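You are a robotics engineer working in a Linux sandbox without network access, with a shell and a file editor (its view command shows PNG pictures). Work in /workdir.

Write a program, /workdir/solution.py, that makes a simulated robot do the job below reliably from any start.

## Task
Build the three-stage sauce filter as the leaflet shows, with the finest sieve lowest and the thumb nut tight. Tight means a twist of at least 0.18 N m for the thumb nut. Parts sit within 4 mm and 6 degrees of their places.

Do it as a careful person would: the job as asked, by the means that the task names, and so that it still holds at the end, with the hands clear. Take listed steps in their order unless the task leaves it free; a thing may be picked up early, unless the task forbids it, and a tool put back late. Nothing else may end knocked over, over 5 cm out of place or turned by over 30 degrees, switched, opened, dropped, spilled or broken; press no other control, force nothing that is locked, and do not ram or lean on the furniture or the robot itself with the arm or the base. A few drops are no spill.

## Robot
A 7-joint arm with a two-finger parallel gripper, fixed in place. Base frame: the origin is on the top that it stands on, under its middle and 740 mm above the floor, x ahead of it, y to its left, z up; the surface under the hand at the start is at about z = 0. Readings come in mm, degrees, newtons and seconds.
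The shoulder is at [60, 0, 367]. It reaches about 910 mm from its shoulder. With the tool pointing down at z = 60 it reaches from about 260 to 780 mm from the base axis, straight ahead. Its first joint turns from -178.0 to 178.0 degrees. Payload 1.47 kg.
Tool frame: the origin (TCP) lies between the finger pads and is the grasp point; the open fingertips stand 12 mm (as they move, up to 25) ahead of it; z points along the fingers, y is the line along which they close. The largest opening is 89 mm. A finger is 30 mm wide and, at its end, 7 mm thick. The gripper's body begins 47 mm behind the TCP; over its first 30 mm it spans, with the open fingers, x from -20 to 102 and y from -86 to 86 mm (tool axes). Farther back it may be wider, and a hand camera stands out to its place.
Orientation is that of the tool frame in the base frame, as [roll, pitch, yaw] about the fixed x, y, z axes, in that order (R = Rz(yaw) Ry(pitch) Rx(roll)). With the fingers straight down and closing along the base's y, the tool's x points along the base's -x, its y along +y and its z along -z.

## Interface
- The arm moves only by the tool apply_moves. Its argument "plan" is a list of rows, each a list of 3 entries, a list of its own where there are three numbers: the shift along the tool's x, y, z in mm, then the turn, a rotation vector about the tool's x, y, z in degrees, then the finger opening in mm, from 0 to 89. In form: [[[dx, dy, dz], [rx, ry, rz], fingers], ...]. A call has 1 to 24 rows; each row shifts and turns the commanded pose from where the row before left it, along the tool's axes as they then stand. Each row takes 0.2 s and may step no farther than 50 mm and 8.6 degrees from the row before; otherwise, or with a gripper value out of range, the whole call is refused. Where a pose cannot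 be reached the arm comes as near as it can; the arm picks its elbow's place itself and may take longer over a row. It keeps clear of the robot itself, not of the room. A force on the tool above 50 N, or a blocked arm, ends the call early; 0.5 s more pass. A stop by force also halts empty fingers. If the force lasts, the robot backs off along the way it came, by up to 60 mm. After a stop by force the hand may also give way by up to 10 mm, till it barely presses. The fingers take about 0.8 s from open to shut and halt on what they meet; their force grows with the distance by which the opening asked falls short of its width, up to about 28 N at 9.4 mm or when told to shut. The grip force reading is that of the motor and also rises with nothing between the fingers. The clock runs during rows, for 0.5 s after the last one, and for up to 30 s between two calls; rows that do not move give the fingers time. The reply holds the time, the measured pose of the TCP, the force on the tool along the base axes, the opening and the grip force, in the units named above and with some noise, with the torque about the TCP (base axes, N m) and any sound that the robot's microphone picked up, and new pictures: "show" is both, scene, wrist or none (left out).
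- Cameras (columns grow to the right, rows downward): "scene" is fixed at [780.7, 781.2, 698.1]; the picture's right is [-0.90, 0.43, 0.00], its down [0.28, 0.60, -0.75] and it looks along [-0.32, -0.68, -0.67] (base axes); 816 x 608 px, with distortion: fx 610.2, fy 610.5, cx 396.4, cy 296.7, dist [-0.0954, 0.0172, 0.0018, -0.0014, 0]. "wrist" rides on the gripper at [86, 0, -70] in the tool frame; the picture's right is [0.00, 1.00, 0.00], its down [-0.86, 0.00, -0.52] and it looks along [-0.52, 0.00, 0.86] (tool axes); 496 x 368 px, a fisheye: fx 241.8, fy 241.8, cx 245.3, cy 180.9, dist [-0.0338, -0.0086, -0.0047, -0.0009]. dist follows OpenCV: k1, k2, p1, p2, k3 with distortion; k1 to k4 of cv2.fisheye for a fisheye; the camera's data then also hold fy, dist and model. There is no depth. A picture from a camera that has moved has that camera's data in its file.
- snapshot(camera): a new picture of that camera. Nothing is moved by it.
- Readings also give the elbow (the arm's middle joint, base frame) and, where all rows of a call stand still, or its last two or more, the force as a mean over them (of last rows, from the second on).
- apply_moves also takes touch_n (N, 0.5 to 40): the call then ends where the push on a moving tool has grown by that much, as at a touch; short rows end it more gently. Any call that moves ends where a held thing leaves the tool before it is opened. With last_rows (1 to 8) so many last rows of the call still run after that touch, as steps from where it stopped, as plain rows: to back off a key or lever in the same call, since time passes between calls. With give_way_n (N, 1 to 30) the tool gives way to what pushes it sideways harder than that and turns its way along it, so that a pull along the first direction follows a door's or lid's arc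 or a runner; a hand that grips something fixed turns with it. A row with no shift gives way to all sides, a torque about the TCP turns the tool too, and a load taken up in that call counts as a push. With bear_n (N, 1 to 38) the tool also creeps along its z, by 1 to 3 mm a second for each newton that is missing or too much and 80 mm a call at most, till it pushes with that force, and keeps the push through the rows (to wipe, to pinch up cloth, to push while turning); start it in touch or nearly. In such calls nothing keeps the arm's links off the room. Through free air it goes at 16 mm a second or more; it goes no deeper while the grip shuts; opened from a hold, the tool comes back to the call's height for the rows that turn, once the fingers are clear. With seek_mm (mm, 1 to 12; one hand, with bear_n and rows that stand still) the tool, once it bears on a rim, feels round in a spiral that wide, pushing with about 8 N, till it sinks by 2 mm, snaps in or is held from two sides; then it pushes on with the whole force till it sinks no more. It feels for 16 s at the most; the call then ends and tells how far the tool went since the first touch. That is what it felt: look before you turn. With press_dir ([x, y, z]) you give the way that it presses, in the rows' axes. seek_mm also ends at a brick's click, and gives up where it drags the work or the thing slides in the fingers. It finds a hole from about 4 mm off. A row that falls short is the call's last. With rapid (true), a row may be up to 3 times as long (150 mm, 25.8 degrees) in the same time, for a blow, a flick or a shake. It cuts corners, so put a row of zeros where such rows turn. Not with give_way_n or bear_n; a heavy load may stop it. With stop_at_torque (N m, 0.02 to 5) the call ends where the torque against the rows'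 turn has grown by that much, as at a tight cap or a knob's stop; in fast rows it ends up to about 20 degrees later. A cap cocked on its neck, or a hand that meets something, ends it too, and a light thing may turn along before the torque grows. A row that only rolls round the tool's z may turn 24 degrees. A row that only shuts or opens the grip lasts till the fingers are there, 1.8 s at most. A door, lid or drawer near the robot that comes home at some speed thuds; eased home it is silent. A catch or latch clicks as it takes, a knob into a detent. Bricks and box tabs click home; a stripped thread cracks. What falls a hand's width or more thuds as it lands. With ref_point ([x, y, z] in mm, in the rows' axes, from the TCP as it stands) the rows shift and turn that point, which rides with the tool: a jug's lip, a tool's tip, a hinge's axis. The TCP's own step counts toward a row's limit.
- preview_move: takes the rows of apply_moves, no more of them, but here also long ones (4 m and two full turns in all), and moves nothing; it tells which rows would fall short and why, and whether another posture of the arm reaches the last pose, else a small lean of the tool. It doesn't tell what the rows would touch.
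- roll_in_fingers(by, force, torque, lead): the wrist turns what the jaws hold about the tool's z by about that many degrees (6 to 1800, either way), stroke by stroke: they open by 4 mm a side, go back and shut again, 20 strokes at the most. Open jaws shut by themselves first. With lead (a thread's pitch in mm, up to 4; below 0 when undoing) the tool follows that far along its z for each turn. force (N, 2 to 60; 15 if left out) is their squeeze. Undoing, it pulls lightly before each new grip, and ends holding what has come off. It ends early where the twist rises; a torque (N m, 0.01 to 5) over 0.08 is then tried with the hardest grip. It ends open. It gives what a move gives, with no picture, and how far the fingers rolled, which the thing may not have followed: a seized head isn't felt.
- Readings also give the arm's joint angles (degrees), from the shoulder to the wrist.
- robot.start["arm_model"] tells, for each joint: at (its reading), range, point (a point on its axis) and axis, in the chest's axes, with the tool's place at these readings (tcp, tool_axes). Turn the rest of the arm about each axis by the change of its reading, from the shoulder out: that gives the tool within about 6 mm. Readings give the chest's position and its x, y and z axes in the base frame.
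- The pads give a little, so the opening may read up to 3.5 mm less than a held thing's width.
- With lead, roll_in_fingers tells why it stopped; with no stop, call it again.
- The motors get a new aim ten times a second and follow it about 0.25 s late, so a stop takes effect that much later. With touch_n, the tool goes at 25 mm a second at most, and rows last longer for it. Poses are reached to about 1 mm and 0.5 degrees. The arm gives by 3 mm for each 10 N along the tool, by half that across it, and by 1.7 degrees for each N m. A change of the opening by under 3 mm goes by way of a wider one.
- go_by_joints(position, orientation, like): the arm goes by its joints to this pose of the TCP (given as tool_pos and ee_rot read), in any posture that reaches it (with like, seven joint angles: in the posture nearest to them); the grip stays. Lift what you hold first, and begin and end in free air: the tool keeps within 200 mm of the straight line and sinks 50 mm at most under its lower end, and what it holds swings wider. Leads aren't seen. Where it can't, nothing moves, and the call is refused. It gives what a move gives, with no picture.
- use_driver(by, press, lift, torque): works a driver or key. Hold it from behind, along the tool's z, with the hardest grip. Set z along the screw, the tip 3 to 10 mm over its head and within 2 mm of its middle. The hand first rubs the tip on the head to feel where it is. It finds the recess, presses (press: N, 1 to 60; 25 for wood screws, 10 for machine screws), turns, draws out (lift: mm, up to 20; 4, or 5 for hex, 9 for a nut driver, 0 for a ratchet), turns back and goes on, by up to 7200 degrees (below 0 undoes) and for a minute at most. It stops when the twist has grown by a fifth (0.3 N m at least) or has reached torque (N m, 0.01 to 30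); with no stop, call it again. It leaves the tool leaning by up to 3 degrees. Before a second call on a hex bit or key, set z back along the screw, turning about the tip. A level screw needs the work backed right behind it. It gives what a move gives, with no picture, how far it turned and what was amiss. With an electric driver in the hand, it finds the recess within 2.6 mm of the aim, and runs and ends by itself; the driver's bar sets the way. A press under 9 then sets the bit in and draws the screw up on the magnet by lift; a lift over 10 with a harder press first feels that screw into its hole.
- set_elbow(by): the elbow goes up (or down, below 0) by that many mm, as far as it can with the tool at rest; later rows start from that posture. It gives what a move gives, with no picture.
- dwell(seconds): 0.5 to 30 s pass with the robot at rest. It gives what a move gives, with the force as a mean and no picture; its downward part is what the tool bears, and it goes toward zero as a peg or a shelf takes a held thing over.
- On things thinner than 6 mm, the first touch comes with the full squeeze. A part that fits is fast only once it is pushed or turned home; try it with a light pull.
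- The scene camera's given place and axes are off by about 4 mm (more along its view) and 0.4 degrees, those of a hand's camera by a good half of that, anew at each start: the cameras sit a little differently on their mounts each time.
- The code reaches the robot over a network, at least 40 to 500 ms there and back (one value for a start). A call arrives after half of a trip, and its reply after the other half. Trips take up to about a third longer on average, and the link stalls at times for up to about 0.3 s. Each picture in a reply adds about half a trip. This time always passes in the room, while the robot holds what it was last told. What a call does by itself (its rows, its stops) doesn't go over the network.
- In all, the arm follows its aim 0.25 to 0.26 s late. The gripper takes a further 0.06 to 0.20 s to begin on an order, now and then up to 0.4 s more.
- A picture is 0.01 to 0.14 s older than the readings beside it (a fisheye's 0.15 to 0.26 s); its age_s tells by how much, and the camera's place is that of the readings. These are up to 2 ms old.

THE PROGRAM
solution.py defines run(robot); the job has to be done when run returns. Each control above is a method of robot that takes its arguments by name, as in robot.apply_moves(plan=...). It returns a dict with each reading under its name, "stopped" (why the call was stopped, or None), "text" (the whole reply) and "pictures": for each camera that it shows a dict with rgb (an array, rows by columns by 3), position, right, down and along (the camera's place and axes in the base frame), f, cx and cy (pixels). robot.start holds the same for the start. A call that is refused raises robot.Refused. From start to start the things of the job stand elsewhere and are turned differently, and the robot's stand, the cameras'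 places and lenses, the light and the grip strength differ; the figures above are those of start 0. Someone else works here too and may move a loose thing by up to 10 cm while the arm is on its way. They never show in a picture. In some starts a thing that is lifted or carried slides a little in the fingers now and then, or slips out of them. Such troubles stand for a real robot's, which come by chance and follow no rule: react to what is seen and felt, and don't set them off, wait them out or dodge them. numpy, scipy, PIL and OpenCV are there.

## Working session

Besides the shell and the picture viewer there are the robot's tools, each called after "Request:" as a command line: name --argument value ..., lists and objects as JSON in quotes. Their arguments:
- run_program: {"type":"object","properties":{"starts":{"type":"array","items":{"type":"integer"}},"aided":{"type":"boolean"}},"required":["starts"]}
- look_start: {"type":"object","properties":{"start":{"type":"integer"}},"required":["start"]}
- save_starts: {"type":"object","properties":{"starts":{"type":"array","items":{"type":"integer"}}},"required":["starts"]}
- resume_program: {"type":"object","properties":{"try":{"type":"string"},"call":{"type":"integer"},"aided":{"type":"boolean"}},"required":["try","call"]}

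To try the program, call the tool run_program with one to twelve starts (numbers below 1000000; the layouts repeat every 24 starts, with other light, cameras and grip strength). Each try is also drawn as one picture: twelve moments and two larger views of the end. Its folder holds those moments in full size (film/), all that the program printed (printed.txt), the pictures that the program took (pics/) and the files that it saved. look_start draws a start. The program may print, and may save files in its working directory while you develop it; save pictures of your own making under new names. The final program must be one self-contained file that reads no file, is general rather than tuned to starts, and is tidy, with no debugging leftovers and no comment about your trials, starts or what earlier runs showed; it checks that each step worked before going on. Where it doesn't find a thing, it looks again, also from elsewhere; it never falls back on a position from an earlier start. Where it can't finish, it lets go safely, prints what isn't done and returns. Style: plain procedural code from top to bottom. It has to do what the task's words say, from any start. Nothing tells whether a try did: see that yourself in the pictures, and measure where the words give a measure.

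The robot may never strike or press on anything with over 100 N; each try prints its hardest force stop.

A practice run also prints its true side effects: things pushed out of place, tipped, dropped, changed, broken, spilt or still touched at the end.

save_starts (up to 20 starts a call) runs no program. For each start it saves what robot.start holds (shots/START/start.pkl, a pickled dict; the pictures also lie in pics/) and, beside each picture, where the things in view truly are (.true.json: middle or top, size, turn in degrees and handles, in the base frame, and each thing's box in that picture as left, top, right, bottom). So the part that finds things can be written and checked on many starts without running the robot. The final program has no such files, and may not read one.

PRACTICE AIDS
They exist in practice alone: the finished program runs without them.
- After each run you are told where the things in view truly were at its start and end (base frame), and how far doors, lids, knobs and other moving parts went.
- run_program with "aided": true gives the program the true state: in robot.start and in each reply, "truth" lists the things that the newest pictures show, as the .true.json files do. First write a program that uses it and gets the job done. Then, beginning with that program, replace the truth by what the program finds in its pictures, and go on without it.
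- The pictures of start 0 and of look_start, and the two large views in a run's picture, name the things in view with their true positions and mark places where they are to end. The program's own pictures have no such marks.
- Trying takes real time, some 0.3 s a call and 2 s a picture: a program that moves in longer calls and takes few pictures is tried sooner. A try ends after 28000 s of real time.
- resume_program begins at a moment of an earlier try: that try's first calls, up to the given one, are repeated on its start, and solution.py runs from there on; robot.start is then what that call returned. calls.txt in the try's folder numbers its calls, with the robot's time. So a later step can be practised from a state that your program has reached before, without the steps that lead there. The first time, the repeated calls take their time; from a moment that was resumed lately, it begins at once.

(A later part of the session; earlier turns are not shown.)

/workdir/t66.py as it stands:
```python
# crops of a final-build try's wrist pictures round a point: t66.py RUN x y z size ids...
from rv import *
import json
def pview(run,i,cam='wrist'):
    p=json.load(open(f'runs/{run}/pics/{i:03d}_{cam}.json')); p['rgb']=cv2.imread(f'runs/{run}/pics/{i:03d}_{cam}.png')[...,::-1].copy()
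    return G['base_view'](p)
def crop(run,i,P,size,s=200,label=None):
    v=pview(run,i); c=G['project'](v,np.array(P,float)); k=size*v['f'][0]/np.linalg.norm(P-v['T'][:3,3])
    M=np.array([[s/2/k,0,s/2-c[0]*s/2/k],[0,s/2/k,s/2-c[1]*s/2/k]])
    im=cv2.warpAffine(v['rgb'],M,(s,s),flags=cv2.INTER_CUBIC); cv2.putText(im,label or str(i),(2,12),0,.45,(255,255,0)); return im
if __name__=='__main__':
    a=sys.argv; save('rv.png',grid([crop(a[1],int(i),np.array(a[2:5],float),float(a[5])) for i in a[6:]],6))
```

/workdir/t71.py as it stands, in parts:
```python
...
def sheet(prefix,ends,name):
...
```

Request:
run_program --starts '[238,246,198,249,250,251,252,253,254,255,256,257]'

```text
start 238: the program ran to its end; ended at 685 s after 209 calls; force stops 0; side effects: none; picture: runs/035_start238/film.png
truly, at the start (base frame, mm): sieve stand middle [500.0, 154.0, 65.0], turned -131.0 degrees; catch jar middle [679.0, 439.0, 42.0], turned -135.0 degrees; long sleeve middle [615.0, 375.0, 51.0], turned -135.0 degrees; ring arm middle [712.0, 333.0, 23.0], turned 135.0 degrees; steel funnel middle [561.0, 262.0, 36.0], turned 48.0 degrees; fine blue sieve middle [210.0, -30.0, 23.0], turned -135.0 degrees; medium yellow sieve middle [340.0, 102.0, 23.0], turned -135.0 degrees; coarse red sieve middle [281.0, 30.0, 23.0], turned 37.0 degrees; feed cup middle [302.0, -145.0, 32.0], turned 68.0 degrees; splash plate middle [403.0, -66.0, 22.0], turned -125.0 degrees; feed cup lid middle [438.0, 25.0, 24.0], turned 105.0 degrees; thumb nut middle [639.0, 159.0, 15.0], turned -157.0 degrees; sieve board middle [314.0, -3.0, 5.0], turned -135.0 degrees; filter leaflet middle [644.0, -46.0, 133.0], turned -139.0 degrees
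truly, at the end (base frame, mm): sieve stand middle [500.0, 152.0, 65.0], turned -133.0 degrees; catch jar middle [477.0, 174.0, 45.0], turned 93.0 degrees; long sleeve middle [539.0, 116.0, 54.0], turned -138.0 degrees; ring arm middle [501.0, 152.0, 108.0], turned -133.0 degrees; steel funnel middle [479.0, 174.0, 95.0], turned 95.0 degrees; fine blue sieve middle [479.0, 175.0, 126.0], turned -102.0 degrees; medium yellow sieve middle [479.0, 175.0, 144.0], turned -147.0 degrees; coarse red sieve middle [478.0, 174.0, 162.0], turned 55.0 degrees; feed cup middle [478.0, 175.0, 189.0], turned 131.0 degrees; feed cup lid middle [478.0, 174.0, 217.0], turned 123.0 degrees; thumb nut middle [538.0, 117.0, 132.0], turned 87.0 degrees; filter leaflet middle [644.0, -46.0, 133.0], turned -139.0 degrees; funnel board middle [650.0, 333.0, 23.0], turned -135.0 degrees; sieve board middle [314.0, -3.0, 5.0], turned -135.0 degrees
The filter is built and the thumb nut is tight.

start 246: the program ran to its end; ended at 727 s after 205 calls; force stops 0; side effects: none; picture: runs/035_start246/film.png
truly, at the start (base frame, mm): sieve stand middle [536.0, 202.0, 65.0], turned -140.0 degrees; catch jar middle [714.0, 474.0, 42.0], turned -135.0 degrees; long sleeve middle [704.0, 222.0, 41.0], turned 116.0 degrees; ring arm middle [747.0, 369.0, 23.0], turned 135.0 degrees; steel funnel middle [587.0, 347.0, 38.0], turned -135.0 degrees; fine blue sieve middle [240.0, -31.0, 23.0], turned -123.0 degrees; medium yellow sieve middle [307.0, 94.0, 23.0], turned 130.0 degrees; coarse red sieve middle [389.0, -141.0, 13.0], turned -9.0 degrees; feed cup middle [319.0, -83.0, 32.0], turned -123.0 degrees; splash plate middle [422.0, -19.0, 26.0], turned 29.0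 degrees; feed cup lid middle [421.0, 72.0, 24.0], turned -123.0 degrees; thumb nut middle [506.0, 59.0, 15.0], turned 4.0 degrees; filter leaflet middle [682.0, -16.0, 133.0], turned -140.0 degrees; sieve board middle [337.0, 16.0, 5.0], turned -123.0 degrees
truly, at the end (base frame, mm): sieve stand middle [536.0, 202.0, 65.0], turned -140.0 degrees; catch jar middle [518.0, 224.0, 45.0], turned -139.0 degrees; long sleeve middle [570.0, 162.0, 54.0], turned 96.0 degrees; ring arm middle [537.0, 201.0, 108.0], turned -140.0 degrees; steel funnel middle [519.0, 225.0, 95.0], turned 174.0 degrees; fine blue sieve middle [519.0, 225.0, 126.0], turned -81.0 degrees; medium yellow sieve middle [519.0, 225.0, 144.0], turned 124.0 degrees; coarse red sieve middle [519.0, 226.0, 162.0], turned 28.0 degrees; feed cup middle [519.0, 226.0, 189.0], turned -85.0 degrees; feed cup lid middle [519.0, 227.0, 217.0], turned -100.0 degrees; thumb nut middle [570.0, 161.0, 132.0], turned -43.0 degrees; filter leaflet middle [683.0, -16.0, 133.0], turned -140.0 degrees; funnel board middle [686.0, 368.0, 23.0], turned -135.0 degrees; sieve board middle [337.0, 16.0, 5.0], turned -123.0 degrees
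The filter is built and the thumb nut is tight.

start 198: the program ran to its end; ended at 862 s after 271 calls; force stops 0; side effects: none; picture: runs/035_start198/film.png
truly, at the start (base frame, mm): sieve stand middle [536.0, 202.0, 65.0], turned -140.0 degrees; catch jar middle [714.0, 474.0, 42.0], turned -135.0 degrees; long sleeve middle [704.0, 222.0, 41.0], turned 116.0 degrees; ring arm middle [747.0, 369.0, 23.0], turned 135.0 degrees; steel funnel middle [587.0, 347.0, 38.0], turned -135.0 degrees; fine blue sieve middle [240.0, -31.0, 23.0], turned -123.0 degrees; medium yellow sieve middle [307.0, 94.0, 23.0], turned 130.0 degrees; coarse red sieve middle [389.0, -141.0, 13.0], turned -9.0 degrees; feed cup middle [319.0, -83.0, 32.0], turned -123.0 degrees; splash plate middle [422.0, -19.0, 26.0], turned 29.0 degrees; feed cup lid middle [421.0, 72.0, 24.0], turned -123.0 degrees; thumb nut middle [506.0, 59.0, 15.0], turned 4.0 degrees; sieve board middle [337.0, 16.0, 5.0], turned -123.0 degrees; filter leaflet middle [682.0, -16.0, 133.0], turned -140.0 degrees
truly, at the end (base frame, mm): sieve stand middle [536.0, 202.0, 65.0], turned -140.0 degrees; catch jar middle [517.0, 226.0, 45.0], turned -141.0 degrees; long sleeve middle [570.0, 162.0, 54.0], turned 97.0 degrees; ring arm middle [537.0, 201.0, 108.0], turned -140.0 degrees; steel funnel middle [519.0, 226.0, 95.0], turned -141.0 degrees; fine blue sieve middle [519.0, 226.0, 126.0], turned -100.0 degrees; medium yellow sieve middle [519.0, 226.0, 144.0], turned 124.0 degrees; coarse red sieve middle [520.0, 226.0, 162.0], turned 29.0 degrees; feed cup middle [519.0, 227.0, 189.0], turned -84.0 degrees; feed cup lid middle [519.0, 227.0, 217.0], turned -100.0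 degrees; thumb nut middle [570.0, 162.0, 132.0], turned -166.0 degrees; filter leaflet middle [682.0, -16.0, 133.0], turned -140.0 degrees; funnel board middle [686.0, 368.0, 23.0], turned -135.0 degrees; sieve board middle [337.0, 16.0, 5.0], turned -123.0 degrees
The nut slipped out of the fingers.
The filter is built and the thumb nut is tight.

start 249: the program ran to its end; ended at 554 s after 182 calls; force stops 0; side effects: none; picture: runs/035_start249/film.png
truly, at the start (base frame, mm): sieve stand middle [506.0, 157.0, 65.0], turned -140.0 degrees; catch jar middle [679.0, 439.0, 42.0], turned -135.0 degrees; long sleeve middle [615.0, 375.0, 51.0], turned -135.0 degrees; ring arm middle [785.0, 331.0, 23.0], turned 47.0 degrees; steel funnel middle [654.0, 190.0, 26.0], turned 134.0 degrees; fine blue sieve middle [205.0, -38.0, 23.0], turned -138.0 degrees; medium yellow sieve middle [390.0, 73.0, 23.0], turned 177.0 degrees; coarse red sieve middle [255.0, 31.0, 23.0], turned -40.0 degrees; feed cup middle [369.0, -119.0, 27.0], turned -34.0 degrees; splash plate middle [340.0, -23.0, 26.0], turned -159.0 degrees; feed cup lid middle [448.0, -15.0, 24.0], turned -26.0 degrees; thumb nut middle [588.0, 236.0, 22.0], turned -46.0 degrees; sieve board middle [311.0, -17.0, 5.0], turned -138.0 degrees; filter leaflet middle [694.0, -3.0, 133.0], turned -132.0 degrees
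truly, at the end (base frame, mm): sieve stand middle [510.0, 151.0, 65.0], turned -145.0 degrees; catch jar middle [493.0, 177.0, 45.0], turned 98.0 degrees; long sleeve middle [540.0, 108.0, 54.0], turned -145.0 degrees; ring arm middle [510.0, 150.0, 108.0], turned -145.0 degrees; steel funnel middle [494.0, 175.0, 95.0], turned 140.0 degrees; fine blue sieve middle [494.0, 175.0, 126.0], turned -87.0 degrees; medium yellow sieve middle [493.0, 176.0, 144.0], turned -163.0 degrees; coarse red sieve middle [493.0, 176.0, 162.0], turned -50.0 degrees; feed cup middle [492.0, 176.0, 189.0], turned 27.0 degrees; feed cup lid middle [493.0, 177.0, 217.0], turned 10.0 degrees; thumb nut middle [540.0, 108.0, 132.0], turned 6.0 degrees; filter leaflet middle [694.0, -3.0, 133.0], turned -132.0 degrees; funnel board middle [650.0, 333.0, 23.0], turned -135.0 degrees; sieve board middle [311.0, -17.0, 5.0], turned -138.0 degrees
The filter is built and the thumb nut is tight.

start 250: the program ran to its end; ended at 758 s after 256 calls; force stops 0; side effects: none; picture: runs/035_start250/film.png
truly, at the start (base frame, mm): sieve stand middle [483.0, -147.0, 65.0], turned -45.0 degrees; catch jar middle [199.0, 70.0, 42.0], turned -47.0 degrees; long sleeve middle [428.0, -107.0, 24.0], turned 41.0 degrees; ring arm middle [300.0, 149.0, 23.0], turned 40.0 degrees; steel funnel middle [378.0, 63.0, 36.0], turned -42.0 degrees; fine blue sieve middle [670.0, -430.0, 23.0], turned -45.0 degrees; medium yellow sieve middle [539.0, -299.0, 23.0], turned -45.0 degrees; coarse red sieve middle [604.0, -364.0, 23.0], turned -45.0 degrees; feed cup middle [785.0, -310.0, 28.0], turned 1.0 degrees; splash plate middle [698.0, -261.0, 26.0], turned 83.0 degrees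; feed cup lid middle [628.0, -168.0, 21.0], turned 20.0 degrees; thumb nut middle [466.0, -27.0, 15.0], turned -135.0 degrees
truly, at the end (base frame, mm): sieve stand middle [483.0, -146.0, 65.0], turned -44.0 degrees; catch jar middle [462.0, -167.0, 45.0], turned -121.0 degrees; long sleeve middle [519.0, -108.0, 54.0], turned -42.0 degrees; ring arm middle [483.0, -145.0, 108.0], turned -45.0 degrees; steel funnel middle [463.0, -167.0, 95.0], turned -71.0 degrees; fine blue sieve middle [462.0, -166.0, 126.0], turned -16.0 degrees; medium yellow sieve middle [462.0, -166.0, 144.0], turned -61.0 degrees; coarse red sieve middle [462.0, -166.0, 162.0], turned -30.0 degrees; feed cup middle [461.0, -166.0, 189.0], turned 107.0 degrees; feed cup lid middle [461.0, -167.0, 217.0], turned 10.0 degrees; thumb nut middle [520.0, -109.0, 132.0], turned 141.0 degrees; filter leaflet middle [700.0, 28.0, 133.0], turned -44.0 degrees; sieve board middle [643.0, -325.0, 5.0], turned -45.0 degrees; funnel board middle [304.0, 37.0, 23.0], turned -47.0 degrees
The nut slipped out of the fingers.
The filter is built and the thumb nut is tight.

start 251: the program ran to its end; ended at 632 s after 198 calls; force stops 0; side effects: none; picture: runs/035_start251/film.png
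truly, at the start (base frame, mm): sieve stand middle [490.0, 225.0, 65.0], turned -135.0 degrees; catch jar middle [679.0, 509.0, 42.0], turned -135.0 degrees; long sleeve middle [524.0, 244.0, 26.0], turned 151.0 degrees; ring arm middle [712.0, 404.0, 23.0], turned 135.0 degrees; steel funnel middle [551.0, 382.0, 38.0], turned -135.0 degrees; fine blue sieve middle [223.0, 52.0, 23.0], turned -136.0 degrees; medium yellow sieve middle [257.0, 206.0, 13.0], turned -86.0 degrees; coarse red sieve middle [290.0, 117.0, 23.0], turned -136.0 degrees; feed cup middle [328.0, -22.0, 32.0], turned 7.0 degrees; splash plate middle [427.0, 46.0, 26.0], turned -174.0 degrees; feed cup lid middle [388.0, 150.0, 24.0], turned -77.0 degrees; thumb nut middle [631.0, 232.0, 12.0], turned 48.0 degrees; sieve board middle [328.0, 77.0, 5.0], turned -136.0 degrees; funnel board middle [650.0, 403.0, 23.0], turned -135.0 degrees
truly, at the end (base frame, mm): sieve stand middle [490.0, 224.0, 65.0], turned -135.0 degrees; catch jar middle [468.0, 245.0, 45.0], turned 123.0 degrees; long sleeve middle [527.0, 187.0, 54.0], turned 27.0 degrees; ring arm middle [490.0, 224.0, 108.0], turned -136.0 degrees; steel funnel middle [469.0, 246.0, 95.0], turned -149.0 degrees; fine blue sieve middle [469.0, 245.0, 126.0], turned -135.0 degrees; medium yellow sieve middle [469.0, 246.0, 144.0], turned -104.0 degrees; coarse red sieve middle [468.0, 246.0, 162.0], turned -120.0 degrees; feed cup middle [468.0, 246.0, 189.0], turned 54.0 degrees; feed cup lid middle [468.0, 245.0, 217.0], turned -49.0 degrees; thumb nut middle [527.0, 187.0, 132.0], turned 27.0 degrees; filter leaflet middle [659.0, 11.0, 133.0], turned -131.0 degrees; sieve board middle [328.0, 77.0, 5.0], turned -136.0 degrees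; funnel board middle [650.0, 403.0, 23.0], turned -135.0 degrees
The filter is built and the thumb nut is tight.

start 252: the program ran to its end; ended at 633 s after 183 calls; force stops 0; side effects: none; picture: runs/035_start252/film.png
truly, at the start (base frame, mm): sieve stand middle [510.0, 142.0, 65.0], turned -119.0 degrees; catch jar middle [679.0, 439.0, 42.0], turned -135.0 degrees; long sleeve middle [615.0, 375.0, 51.0], turned -135.0 degrees; ring arm middle [712.0, 333.0, 23.0], turned 135.0 degrees; steel funnel middle [551.0, 311.0, 38.0], turned -135.0 degrees; fine blue sieve middle [205.0, -37.0, 23.0], turned -141.0 degrees; medium yellow sieve middle [349.0, 81.0, 23.0], turned -141.0 degrees; coarse red sieve middle [286.0, 0.0, 23.0], turned -42.0 degrees; feed cup middle [273.0, -154.0, 32.0], turned 122.0 degrees; splash plate middle [318.0, -81.0, 26.0], turned 71.0 degrees; feed cup lid middle [420.0, -28.0, 24.0], turned -136.0 degrees; thumb nut middle [701.0, 223.0, 12.0], turned 37.0 degrees; funnel board middle [650.0, 333.0, 23.0], turned -135.0 degrees
truly, at the end (base frame, mm): sieve stand middle [510.0, 142.0, 65.0], turned -120.0 degrees; catch jar middle [484.0, 156.0, 45.0], turned 84.0 degrees; long sleeve middle [556.0, 116.0, 54.0], turned -154.0 degrees; ring arm middle [511.0, 142.0, 108.0], turned -120.0 degrees; steel funnel middle [485.0, 157.0, 95.0], turned -177.0 degrees; fine blue sieve middle [485.0, 158.0, 126.0], turned -110.0 degrees; medium yellow sieve middle [486.0, 158.0, 144.0], turned -170.0 degrees; coarse red sieve middle [487.0, 159.0, 162.0], turned -26.0 degrees; feed cup middle [486.0, 159.0, 189.0], turned 166.0 degrees; feed cup lid middle [486.0, 159.0, 217.0], turned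 -90.0 degrees; thumb nut middle [556.0, 116.0, 132.0], turned -70.0 degrees; filter leaflet middle [666.0, -36.0, 133.0], turned -132.0 degrees; funnel board middle [650.0, 333.0, 23.0], turned -135.0 degrees; sieve board middle [312.0, -20.0, 5.0], turned -141.0 degrees
The filter is built and the thumb nut is tight.

start 253: the program ran to its end; ended at 652 s after 203 calls; force stops 0; side effects: none; picture: runs/035_start253/film.png
truly, at the start (base frame, mm): sieve stand middle [499.0, -132.0, 65.0], turned 137.0 degrees; catch jar middle [201.0, 56.0, 42.0], turned -42.0 degrees; long sleeve middle [409.0, -131.0, 24.0], turned -132.0 degrees; ring arm middle [271.0, 191.0, 23.0], turned -166.0 degrees; steel funnel middle [336.0, -64.0, 38.0], turned -42.0 degrees; fine blue sieve middle [706.0, -257.0, 23.0], turned -40.0 degrees; medium yellow sieve middle [539.0, -299.0, 23.0], turned -45.0 degrees; coarse red sieve middle [720.0, -361.0, 23.0], turned -37.0 degrees; feed cup middle [807.0, -294.0, 22.0], turned 167.0 degrees; splash plate middle [493.0, -374.0, 16.0], turned 49.0 degrees; feed cup lid middle [624.0, -187.0, 24.0], turned 66.0 degrees; thumb nut middle [423.0, 45.0, 22.0], turned 65.0 degrees; sieve board middle [643.0, -325.0, 5.0], turned -45.0 degrees; funnel board middle [308.0, 34.0, 23.0], turned -42.0 degrees
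truly, at the end (base frame, mm): sieve stand middle [498.0, -133.0, 65.0], turned 136.0 degrees; catch jar middle [519.0, -110.0, 45.0], turned -70.0 degrees; long sleeve middle [462.0, -171.0, 54.0], turned 152.0 degrees; ring arm middle [497.0, -133.0, 108.0], turned 136.0 degrees; steel funnel middle [519.0, -111.0, 95.0], turned -25.0 degrees; fine blue sieve middle [519.0, -111.0, 126.0], turned -38.0 degrees; medium yellow sieve middle [518.0, -112.0, 144.0], turned -14.0 degrees; coarse red sieve middle [519.0, -112.0, 162.0], turned -20.0 degrees; feed cup middle [519.0, -112.0, 189.0], turned -57.0 degrees; feed cup lid middle [520.0, -113.0, 217.0], turned 67.0 degrees; thumb nut middle [461.0, -171.0, 132.0], turned 64.0 degrees; filter leaflet middle [697.0, 30.0, 133.0], turned -40.0 degrees; sieve board middle [643.0, -325.0, 5.0], turned -45.0 degrees; funnel board middle [308.0, 34.0, 23.0], turned -42.0 degrees
The filter is built and the thumb nut is tight.

start 254: the program ran to its end; ended at 592 s after 191 calls; force stops 0; side effects: none; picture: runs/035_start254/film.png
truly, at the start (base frame, mm): sieve stand middle [502.0, 131.0, 65.0], turned -124.0 degrees; catch jar middle [716.0, 237.0, 38.0], turned 5.0 degrees; long sleeve middle [615.0, 375.0, 51.0], turned -135.0 degrees; ring arm middle [799.0, 299.0, 20.0], turned 59.0 degrees; steel funnel middle [551.0, 311.0, 38.0], turned -135.0 degrees; fine blue sieve middle [252.0, -86.0, 23.0], turned -29.0 degrees; medium yellow sieve middle [457.0, -12.0, 19.0], turned -152.0 degrees; coarse red sieve middle [272.0, 32.0, 23.0], turned -135.0 degrees; feed cup middle [364.0, -134.0, 22.0], turned -150.0 degrees; splash plate middle [371.0, 50.0, 26.0], turned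 62.0 degrees; feed cup lid middle [246.0, 129.0, 14.0], turned 18.0 degrees; thumb nut middle [607.0, 199.0, 22.0], turned -37.0 degrees; filter leaflet middle [706.0, -4.0, 133.0], turned -133.0 degrees; sieve board middle [311.0, -7.0, 5.0], turned -135.0 degrees; funnel board middle [650.0, 333.0, 23.0], turned -135.0 degrees
truly, at the end (base frame, mm): sieve stand middle [502.0, 130.0, 65.0], turned -125.0 degrees; catch jar middle [476.0, 147.0, 45.0], turned 20.0 degrees; long sleeve middle [544.0, 100.0, 54.0], turned -171.0 degrees; ring arm middle [502.0, 129.0, 108.0], turned -125.0 degrees; steel funnel middle [478.0, 148.0, 95.0], turned -168.0 degrees; fine blue sieve middle [478.0, 147.0, 126.0], turned 12.0 degrees; medium yellow sieve middle [478.0, 147.0, 144.0], turned -48.0 degrees; coarse red sieve middle [478.0, 148.0, 162.0], turned -109.0 degrees; feed cup middle [478.0, 148.0, 189.0], turned -109.0 degrees; feed cup lid middle [478.0, 147.0, 217.0], turned 29.0 degrees; thumb nut middle [545.0, 100.0, 132.0], turned -56.0 degrees; filter leaflet middle [706.0, -4.0, 133.0], turned -133.0 degrees; sieve board middle [311.0, -7.0, 5.0], turned -135.0 degrees; funnel board middle [650.0, 333.0, 23.0], turned -135.0 degrees
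The filter is built and the thumb nut is tight.

start 255: the program ran to its end; ended at 565 s after 198 calls; force stops 0; side effects: none; picture: runs/035_start255/film.png
truly, at the start (base frame, mm): sieve stand middle [501.0, 171.0, 65.0], turned -135.0 degrees; catch jar middle [679.0, 439.0, 42.0], turned -135.0 degrees; long sleeve middle [698.0, 206.0, 41.0], turned -175.0 degrees; ring arm middle [712.0, 333.0, 23.0], turned 135.0 degrees; steel funnel middle [551.0, 311.0, 38.0], turned -135.0 degrees; fine blue sieve middle [206.0, -34.0, 23.0], turned -135.0 degrees; medium yellow sieve middle [338.0, 98.0, 23.0], turned -135.0 degrees; coarse red sieve middle [267.0, 42.0, 23.0], turned -148.0 degrees; feed cup middle [337.0, -145.0, 27.0], turned -113.0 degrees; splash plate middle [369.0, -37.0, 26.0], turned -170.0 degrees; feed cup lid middle [466.0, 3.0, 21.0], turned -36.0 degrees; thumb nut middle [757.0, 256.0, 12.0], turned 147.0 degrees; filter leaflet middle [657.0, -30.0, 133.0], turned -137.0 degrees; sieve board middle [311.0, -7.0, 5.0], turned -135.0 degrees
truly, at the end (base frame, mm): sieve stand middle [501.0, 170.0, 65.0], turned -135.0 degrees; catch jar middle [479.0, 192.0, 45.0], turned 105.0 degrees; long sleeve middle [538.0, 133.0, 54.0], turned 177.0 degrees; ring arm middle [501.0, 170.0, 108.0], turned -135.0 degrees; steel funnel middle [480.0, 192.0, 95.0], turned -151.0 degrees; fine blue sieve middle [480.0, 192.0, 126.0], turned -106.0 degrees; medium yellow sieve middle [481.0, 192.0, 144.0], turned -150.0 degrees; coarse red sieve middle [480.0, 192.0, 162.0], turned -134.0 degrees; feed cup middle [479.0, 193.0, 189.0], turned -30.0 degrees; feed cup lid middle [479.0, 193.0, 217.0], turned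 -20.0 degrees; thumb nut middle [538.0, 133.0, 132.0], turned -38.0 degrees; filter leaflet middle [657.0, -30.0, 133.0], turned -137.0 degrees; funnel board middle [650.0, 333.0, 23.0], turned -135.0 degrees; sieve board middle [311.0, -7.0, 5.0], turned -135.0 degrees
The nut slipped out of the fingers.
The filter is built and the thumb nut is tight.

start 256: the program ran to its end; ended at 649 s after 202 calls; force stops 0; side effects: none; picture: runs/035_start256/film.png
truly, at the start (base frame, mm): sieve stand middle [404.0, 70.0, 65.0], turned -136.0 degrees; catch jar middle [602.0, 368.0, 42.0], turned -134.0 degrees; long sleeve middle [481.0, 89.0, 24.0], turned 134.0 degrees; ring arm middle [724.0, 257.0, 20.0], turned 165.0 degrees; steel funnel middle [476.0, 239.0, 38.0], turned -134.0 degrees; fine blue sieve middle [316.0, -203.0, 13.0], turned -137.0 degrees; medium yellow sieve middle [267.0, 27.0, 23.0], turned -135.0 degrees; coarse red sieve middle [191.0, -41.0, 23.0], turned -107.0 degrees; feed cup middle [201.0, -201.0, 32.0], turned 133.0 degrees; splash plate middle [260.0, -144.0, 26.0], turned 155.0 degrees; feed cup lid middle [347.0, -66.0, 24.0], turned -59.0 degrees; thumb nut middle [566.0, 90.0, 12.0], turned 147.0 degrees; funnel board middle [575.0, 262.0, 23.0], turned -134.0 degrees; gift box left lid wing middle [339.0, 362.0, -158.0], turned to 0.0 degrees (shut 90.0, open 0.0)
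truly, at the end (base frame, mm): sieve stand middle [404.0, 70.0, 65.0], turned -136.0 degrees; catch jar middle [384.0, 92.0, 45.0], turned -158.0 degrees; long sleeve middle [440.0, 33.0, 54.0], turned -92.0 degrees; ring arm middle [404.0, 70.0, 108.0], turned -136.0 degrees; steel funnel middle [382.0, 92.0, 95.0], turned -136.0 degrees; fine blue sieve middle [381.0, 92.0, 126.0], turned -63.0 degrees; medium yellow sieve middle [382.0, 92.0, 144.0], turned -92.0 degrees; coarse red sieve middle [383.0, 91.0, 162.0], turned -78.0 degrees; feed cup middle [383.0, 92.0, 189.0], turned 178.0 degrees; feed cup lid middle [384.0, 92.0, 217.0], turned -16.0 degrees; thumb nut middle [440.0, 33.0, 132.0], turned 23.0 degrees; filter leaflet middle [597.0, -97.0, 133.0], turned -134.0 degrees; sieve board middle [240.0, -78.0, 5.0], turned -135.0 degrees; funnel board middle [575.0, 262.0, 23.0], turned -134.0 degrees
truly, parts that move: gift box left lid wing turns from 90 (shut) to 0 (open) degrees: 0 at the start, 0 to 0 on the way, 0 at the end; gift box left back ear turns from 90 (shut) to 0 (open) degrees: 0 at the start, 0 to 0 on the way, 0 at the end; gift box left side turns from 90 (shut) to 0 (open) degrees: 0 at the start, 0 to 0 on the way, 0 at the end; gift box left front ear turns from 90 (shut) to 0 (open) degrees: -0 at the start, -0 to -0 on the way, -0 at the end
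The filter is built and the thumb nut is tight.

start 257: the program ran to its end; ended at 542 s after 185 calls; force stops 0; side effects: none; picture: runs/035_start257/film.png
truly, at the start (base frame, mm): sieve stand middle [476.0, -130.0, 65.0], turned -42.0 degrees; catch jar middle [198.0, 42.0, 42.0], turned -45.0 degrees; long sleeve middle [373.0, 32.0, 51.0], turned 90.0 degrees; ring arm middle [325.0, 134.0, 23.0], turned -165.0 degrees; steel funnel middle [325.0, -85.0, 38.0], turned -45.0 degrees; fine blue sieve middle [670.0, -430.0, 23.0], turned -45.0 degrees; medium yellow sieve middle [530.0, -255.0, 23.0], turned -29.0 degrees; coarse red sieve middle [570.0, -396.0, 21.0], turned -6.0 degrees; feed cup middle [788.0, -308.0, 27.0], turned 69.0 degrees; splash plate middle [680.0, -286.0, 26.0], turned -60.0 degrees; feed cup lid middle [633.0, -164.0, 20.0], turned -126.0 degrees; thumb nut middle [439.0, -8.0, 22.0], turned 84.0 degrees; funnel board middle [304.0, 14.0, 23.0], turned -45.0 degrees; sieve board middle [643.0, -325.0, 5.0], turned -45.0 degrees
truly, at the end (base frame, mm): sieve stand middle [475.0, -129.0, 65.0], turned -42.0 degrees; catch jar middle [454.0, -152.0, 45.0], turned -101.0 degrees; long sleeve middle [510.0, -90.0, 54.0], turned 91.0 degrees; ring arm middle [476.0, -129.0, 108.0], turned -42.0 degrees; steel funnel middle [454.0, -151.0, 95.0], turned -42.0 degrees; fine blue sieve middle [454.0, -150.0, 126.0], turned -41.0 degrees; medium yellow sieve middle [455.0, -150.0, 144.0], turned -41.0 degrees; coarse red sieve middle [455.0, -151.0, 162.0], turned 56.0 degrees; feed cup middle [455.0, -152.0, 189.0], turned -163.0 degrees; feed cup lid middle [455.0, -153.0, 217.0], turned -141.0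 degrees; thumb nut middle [510.0, -90.0, 132.0], turned -40.0 degrees; filter leaflet middle [640.0, 77.0, 133.0], turned -43.0 degrees; funnel board middle [304.0, 14.0, 23.0], turned -45.0 degrees; sieve board middle [643.0, -325.0, 5.0], turned -45.0 degrees
The filter is built and the thumb nut is tight.
```

```bash
cd /workdir && cat runs/023_start198/printed.txt; cat t71.py | head -30; python - <<'E'
from t71 import *
sheet('035',{238:(478,175),246:(519,226),198:(519,227),249:(492,176),250:(461,-166),251:(468,246),252:(486,159),253:(519,-112),254:(478,148),255:(479,193),256:(383,92),257:(455,-152)},'plates.png')
E
```

```text
The nut slipped out of the fingers.
The funnel slipped out of the fingers.
The filter is built and the thumb nut is tight.
from t66 import *
import glob,os
def sheet(prefix,ends,name):
    ims=[]
    for s,(x,y) in ends.items():
        run=f'{prefix}_start{s}'
        w=sorted(int(os.path.basename(p)[:3]) for p in glob.glob(f'runs/{run}/pics/*_wrist.png'))
        sc=sorted(int(os.path.basename(p)[:3]) for p in glob.glob(f'runs/{run}/pics/*_scene.png'))
        # last wrist picture over the cup before the lid is fetched
        c=[i for i in w if i<sc[-1] and i not in sc and np.linalg.norm(np.array(json.load(open(f'runs/{run}/pics/{i:03d}_wrist.json'))['position'])[:2]-[x,y])<115]
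        ims.append(crop(run,c[-1],np.array([x,y,200.]),42,s=260,label=f'{s}:{c[-1]}'))
    save(name,grid(ims,4))
if __name__=='__main__':
    sheet('027',{201:(486,175),202:(460,-168),203:(470,241),204:(484,155),205:(519,-110),206:(484,144),207:(481,192),208:(381,91),209:(454,-149),210:(436,141),211:(443,111),212:(459,244)},'plates027.png')
```

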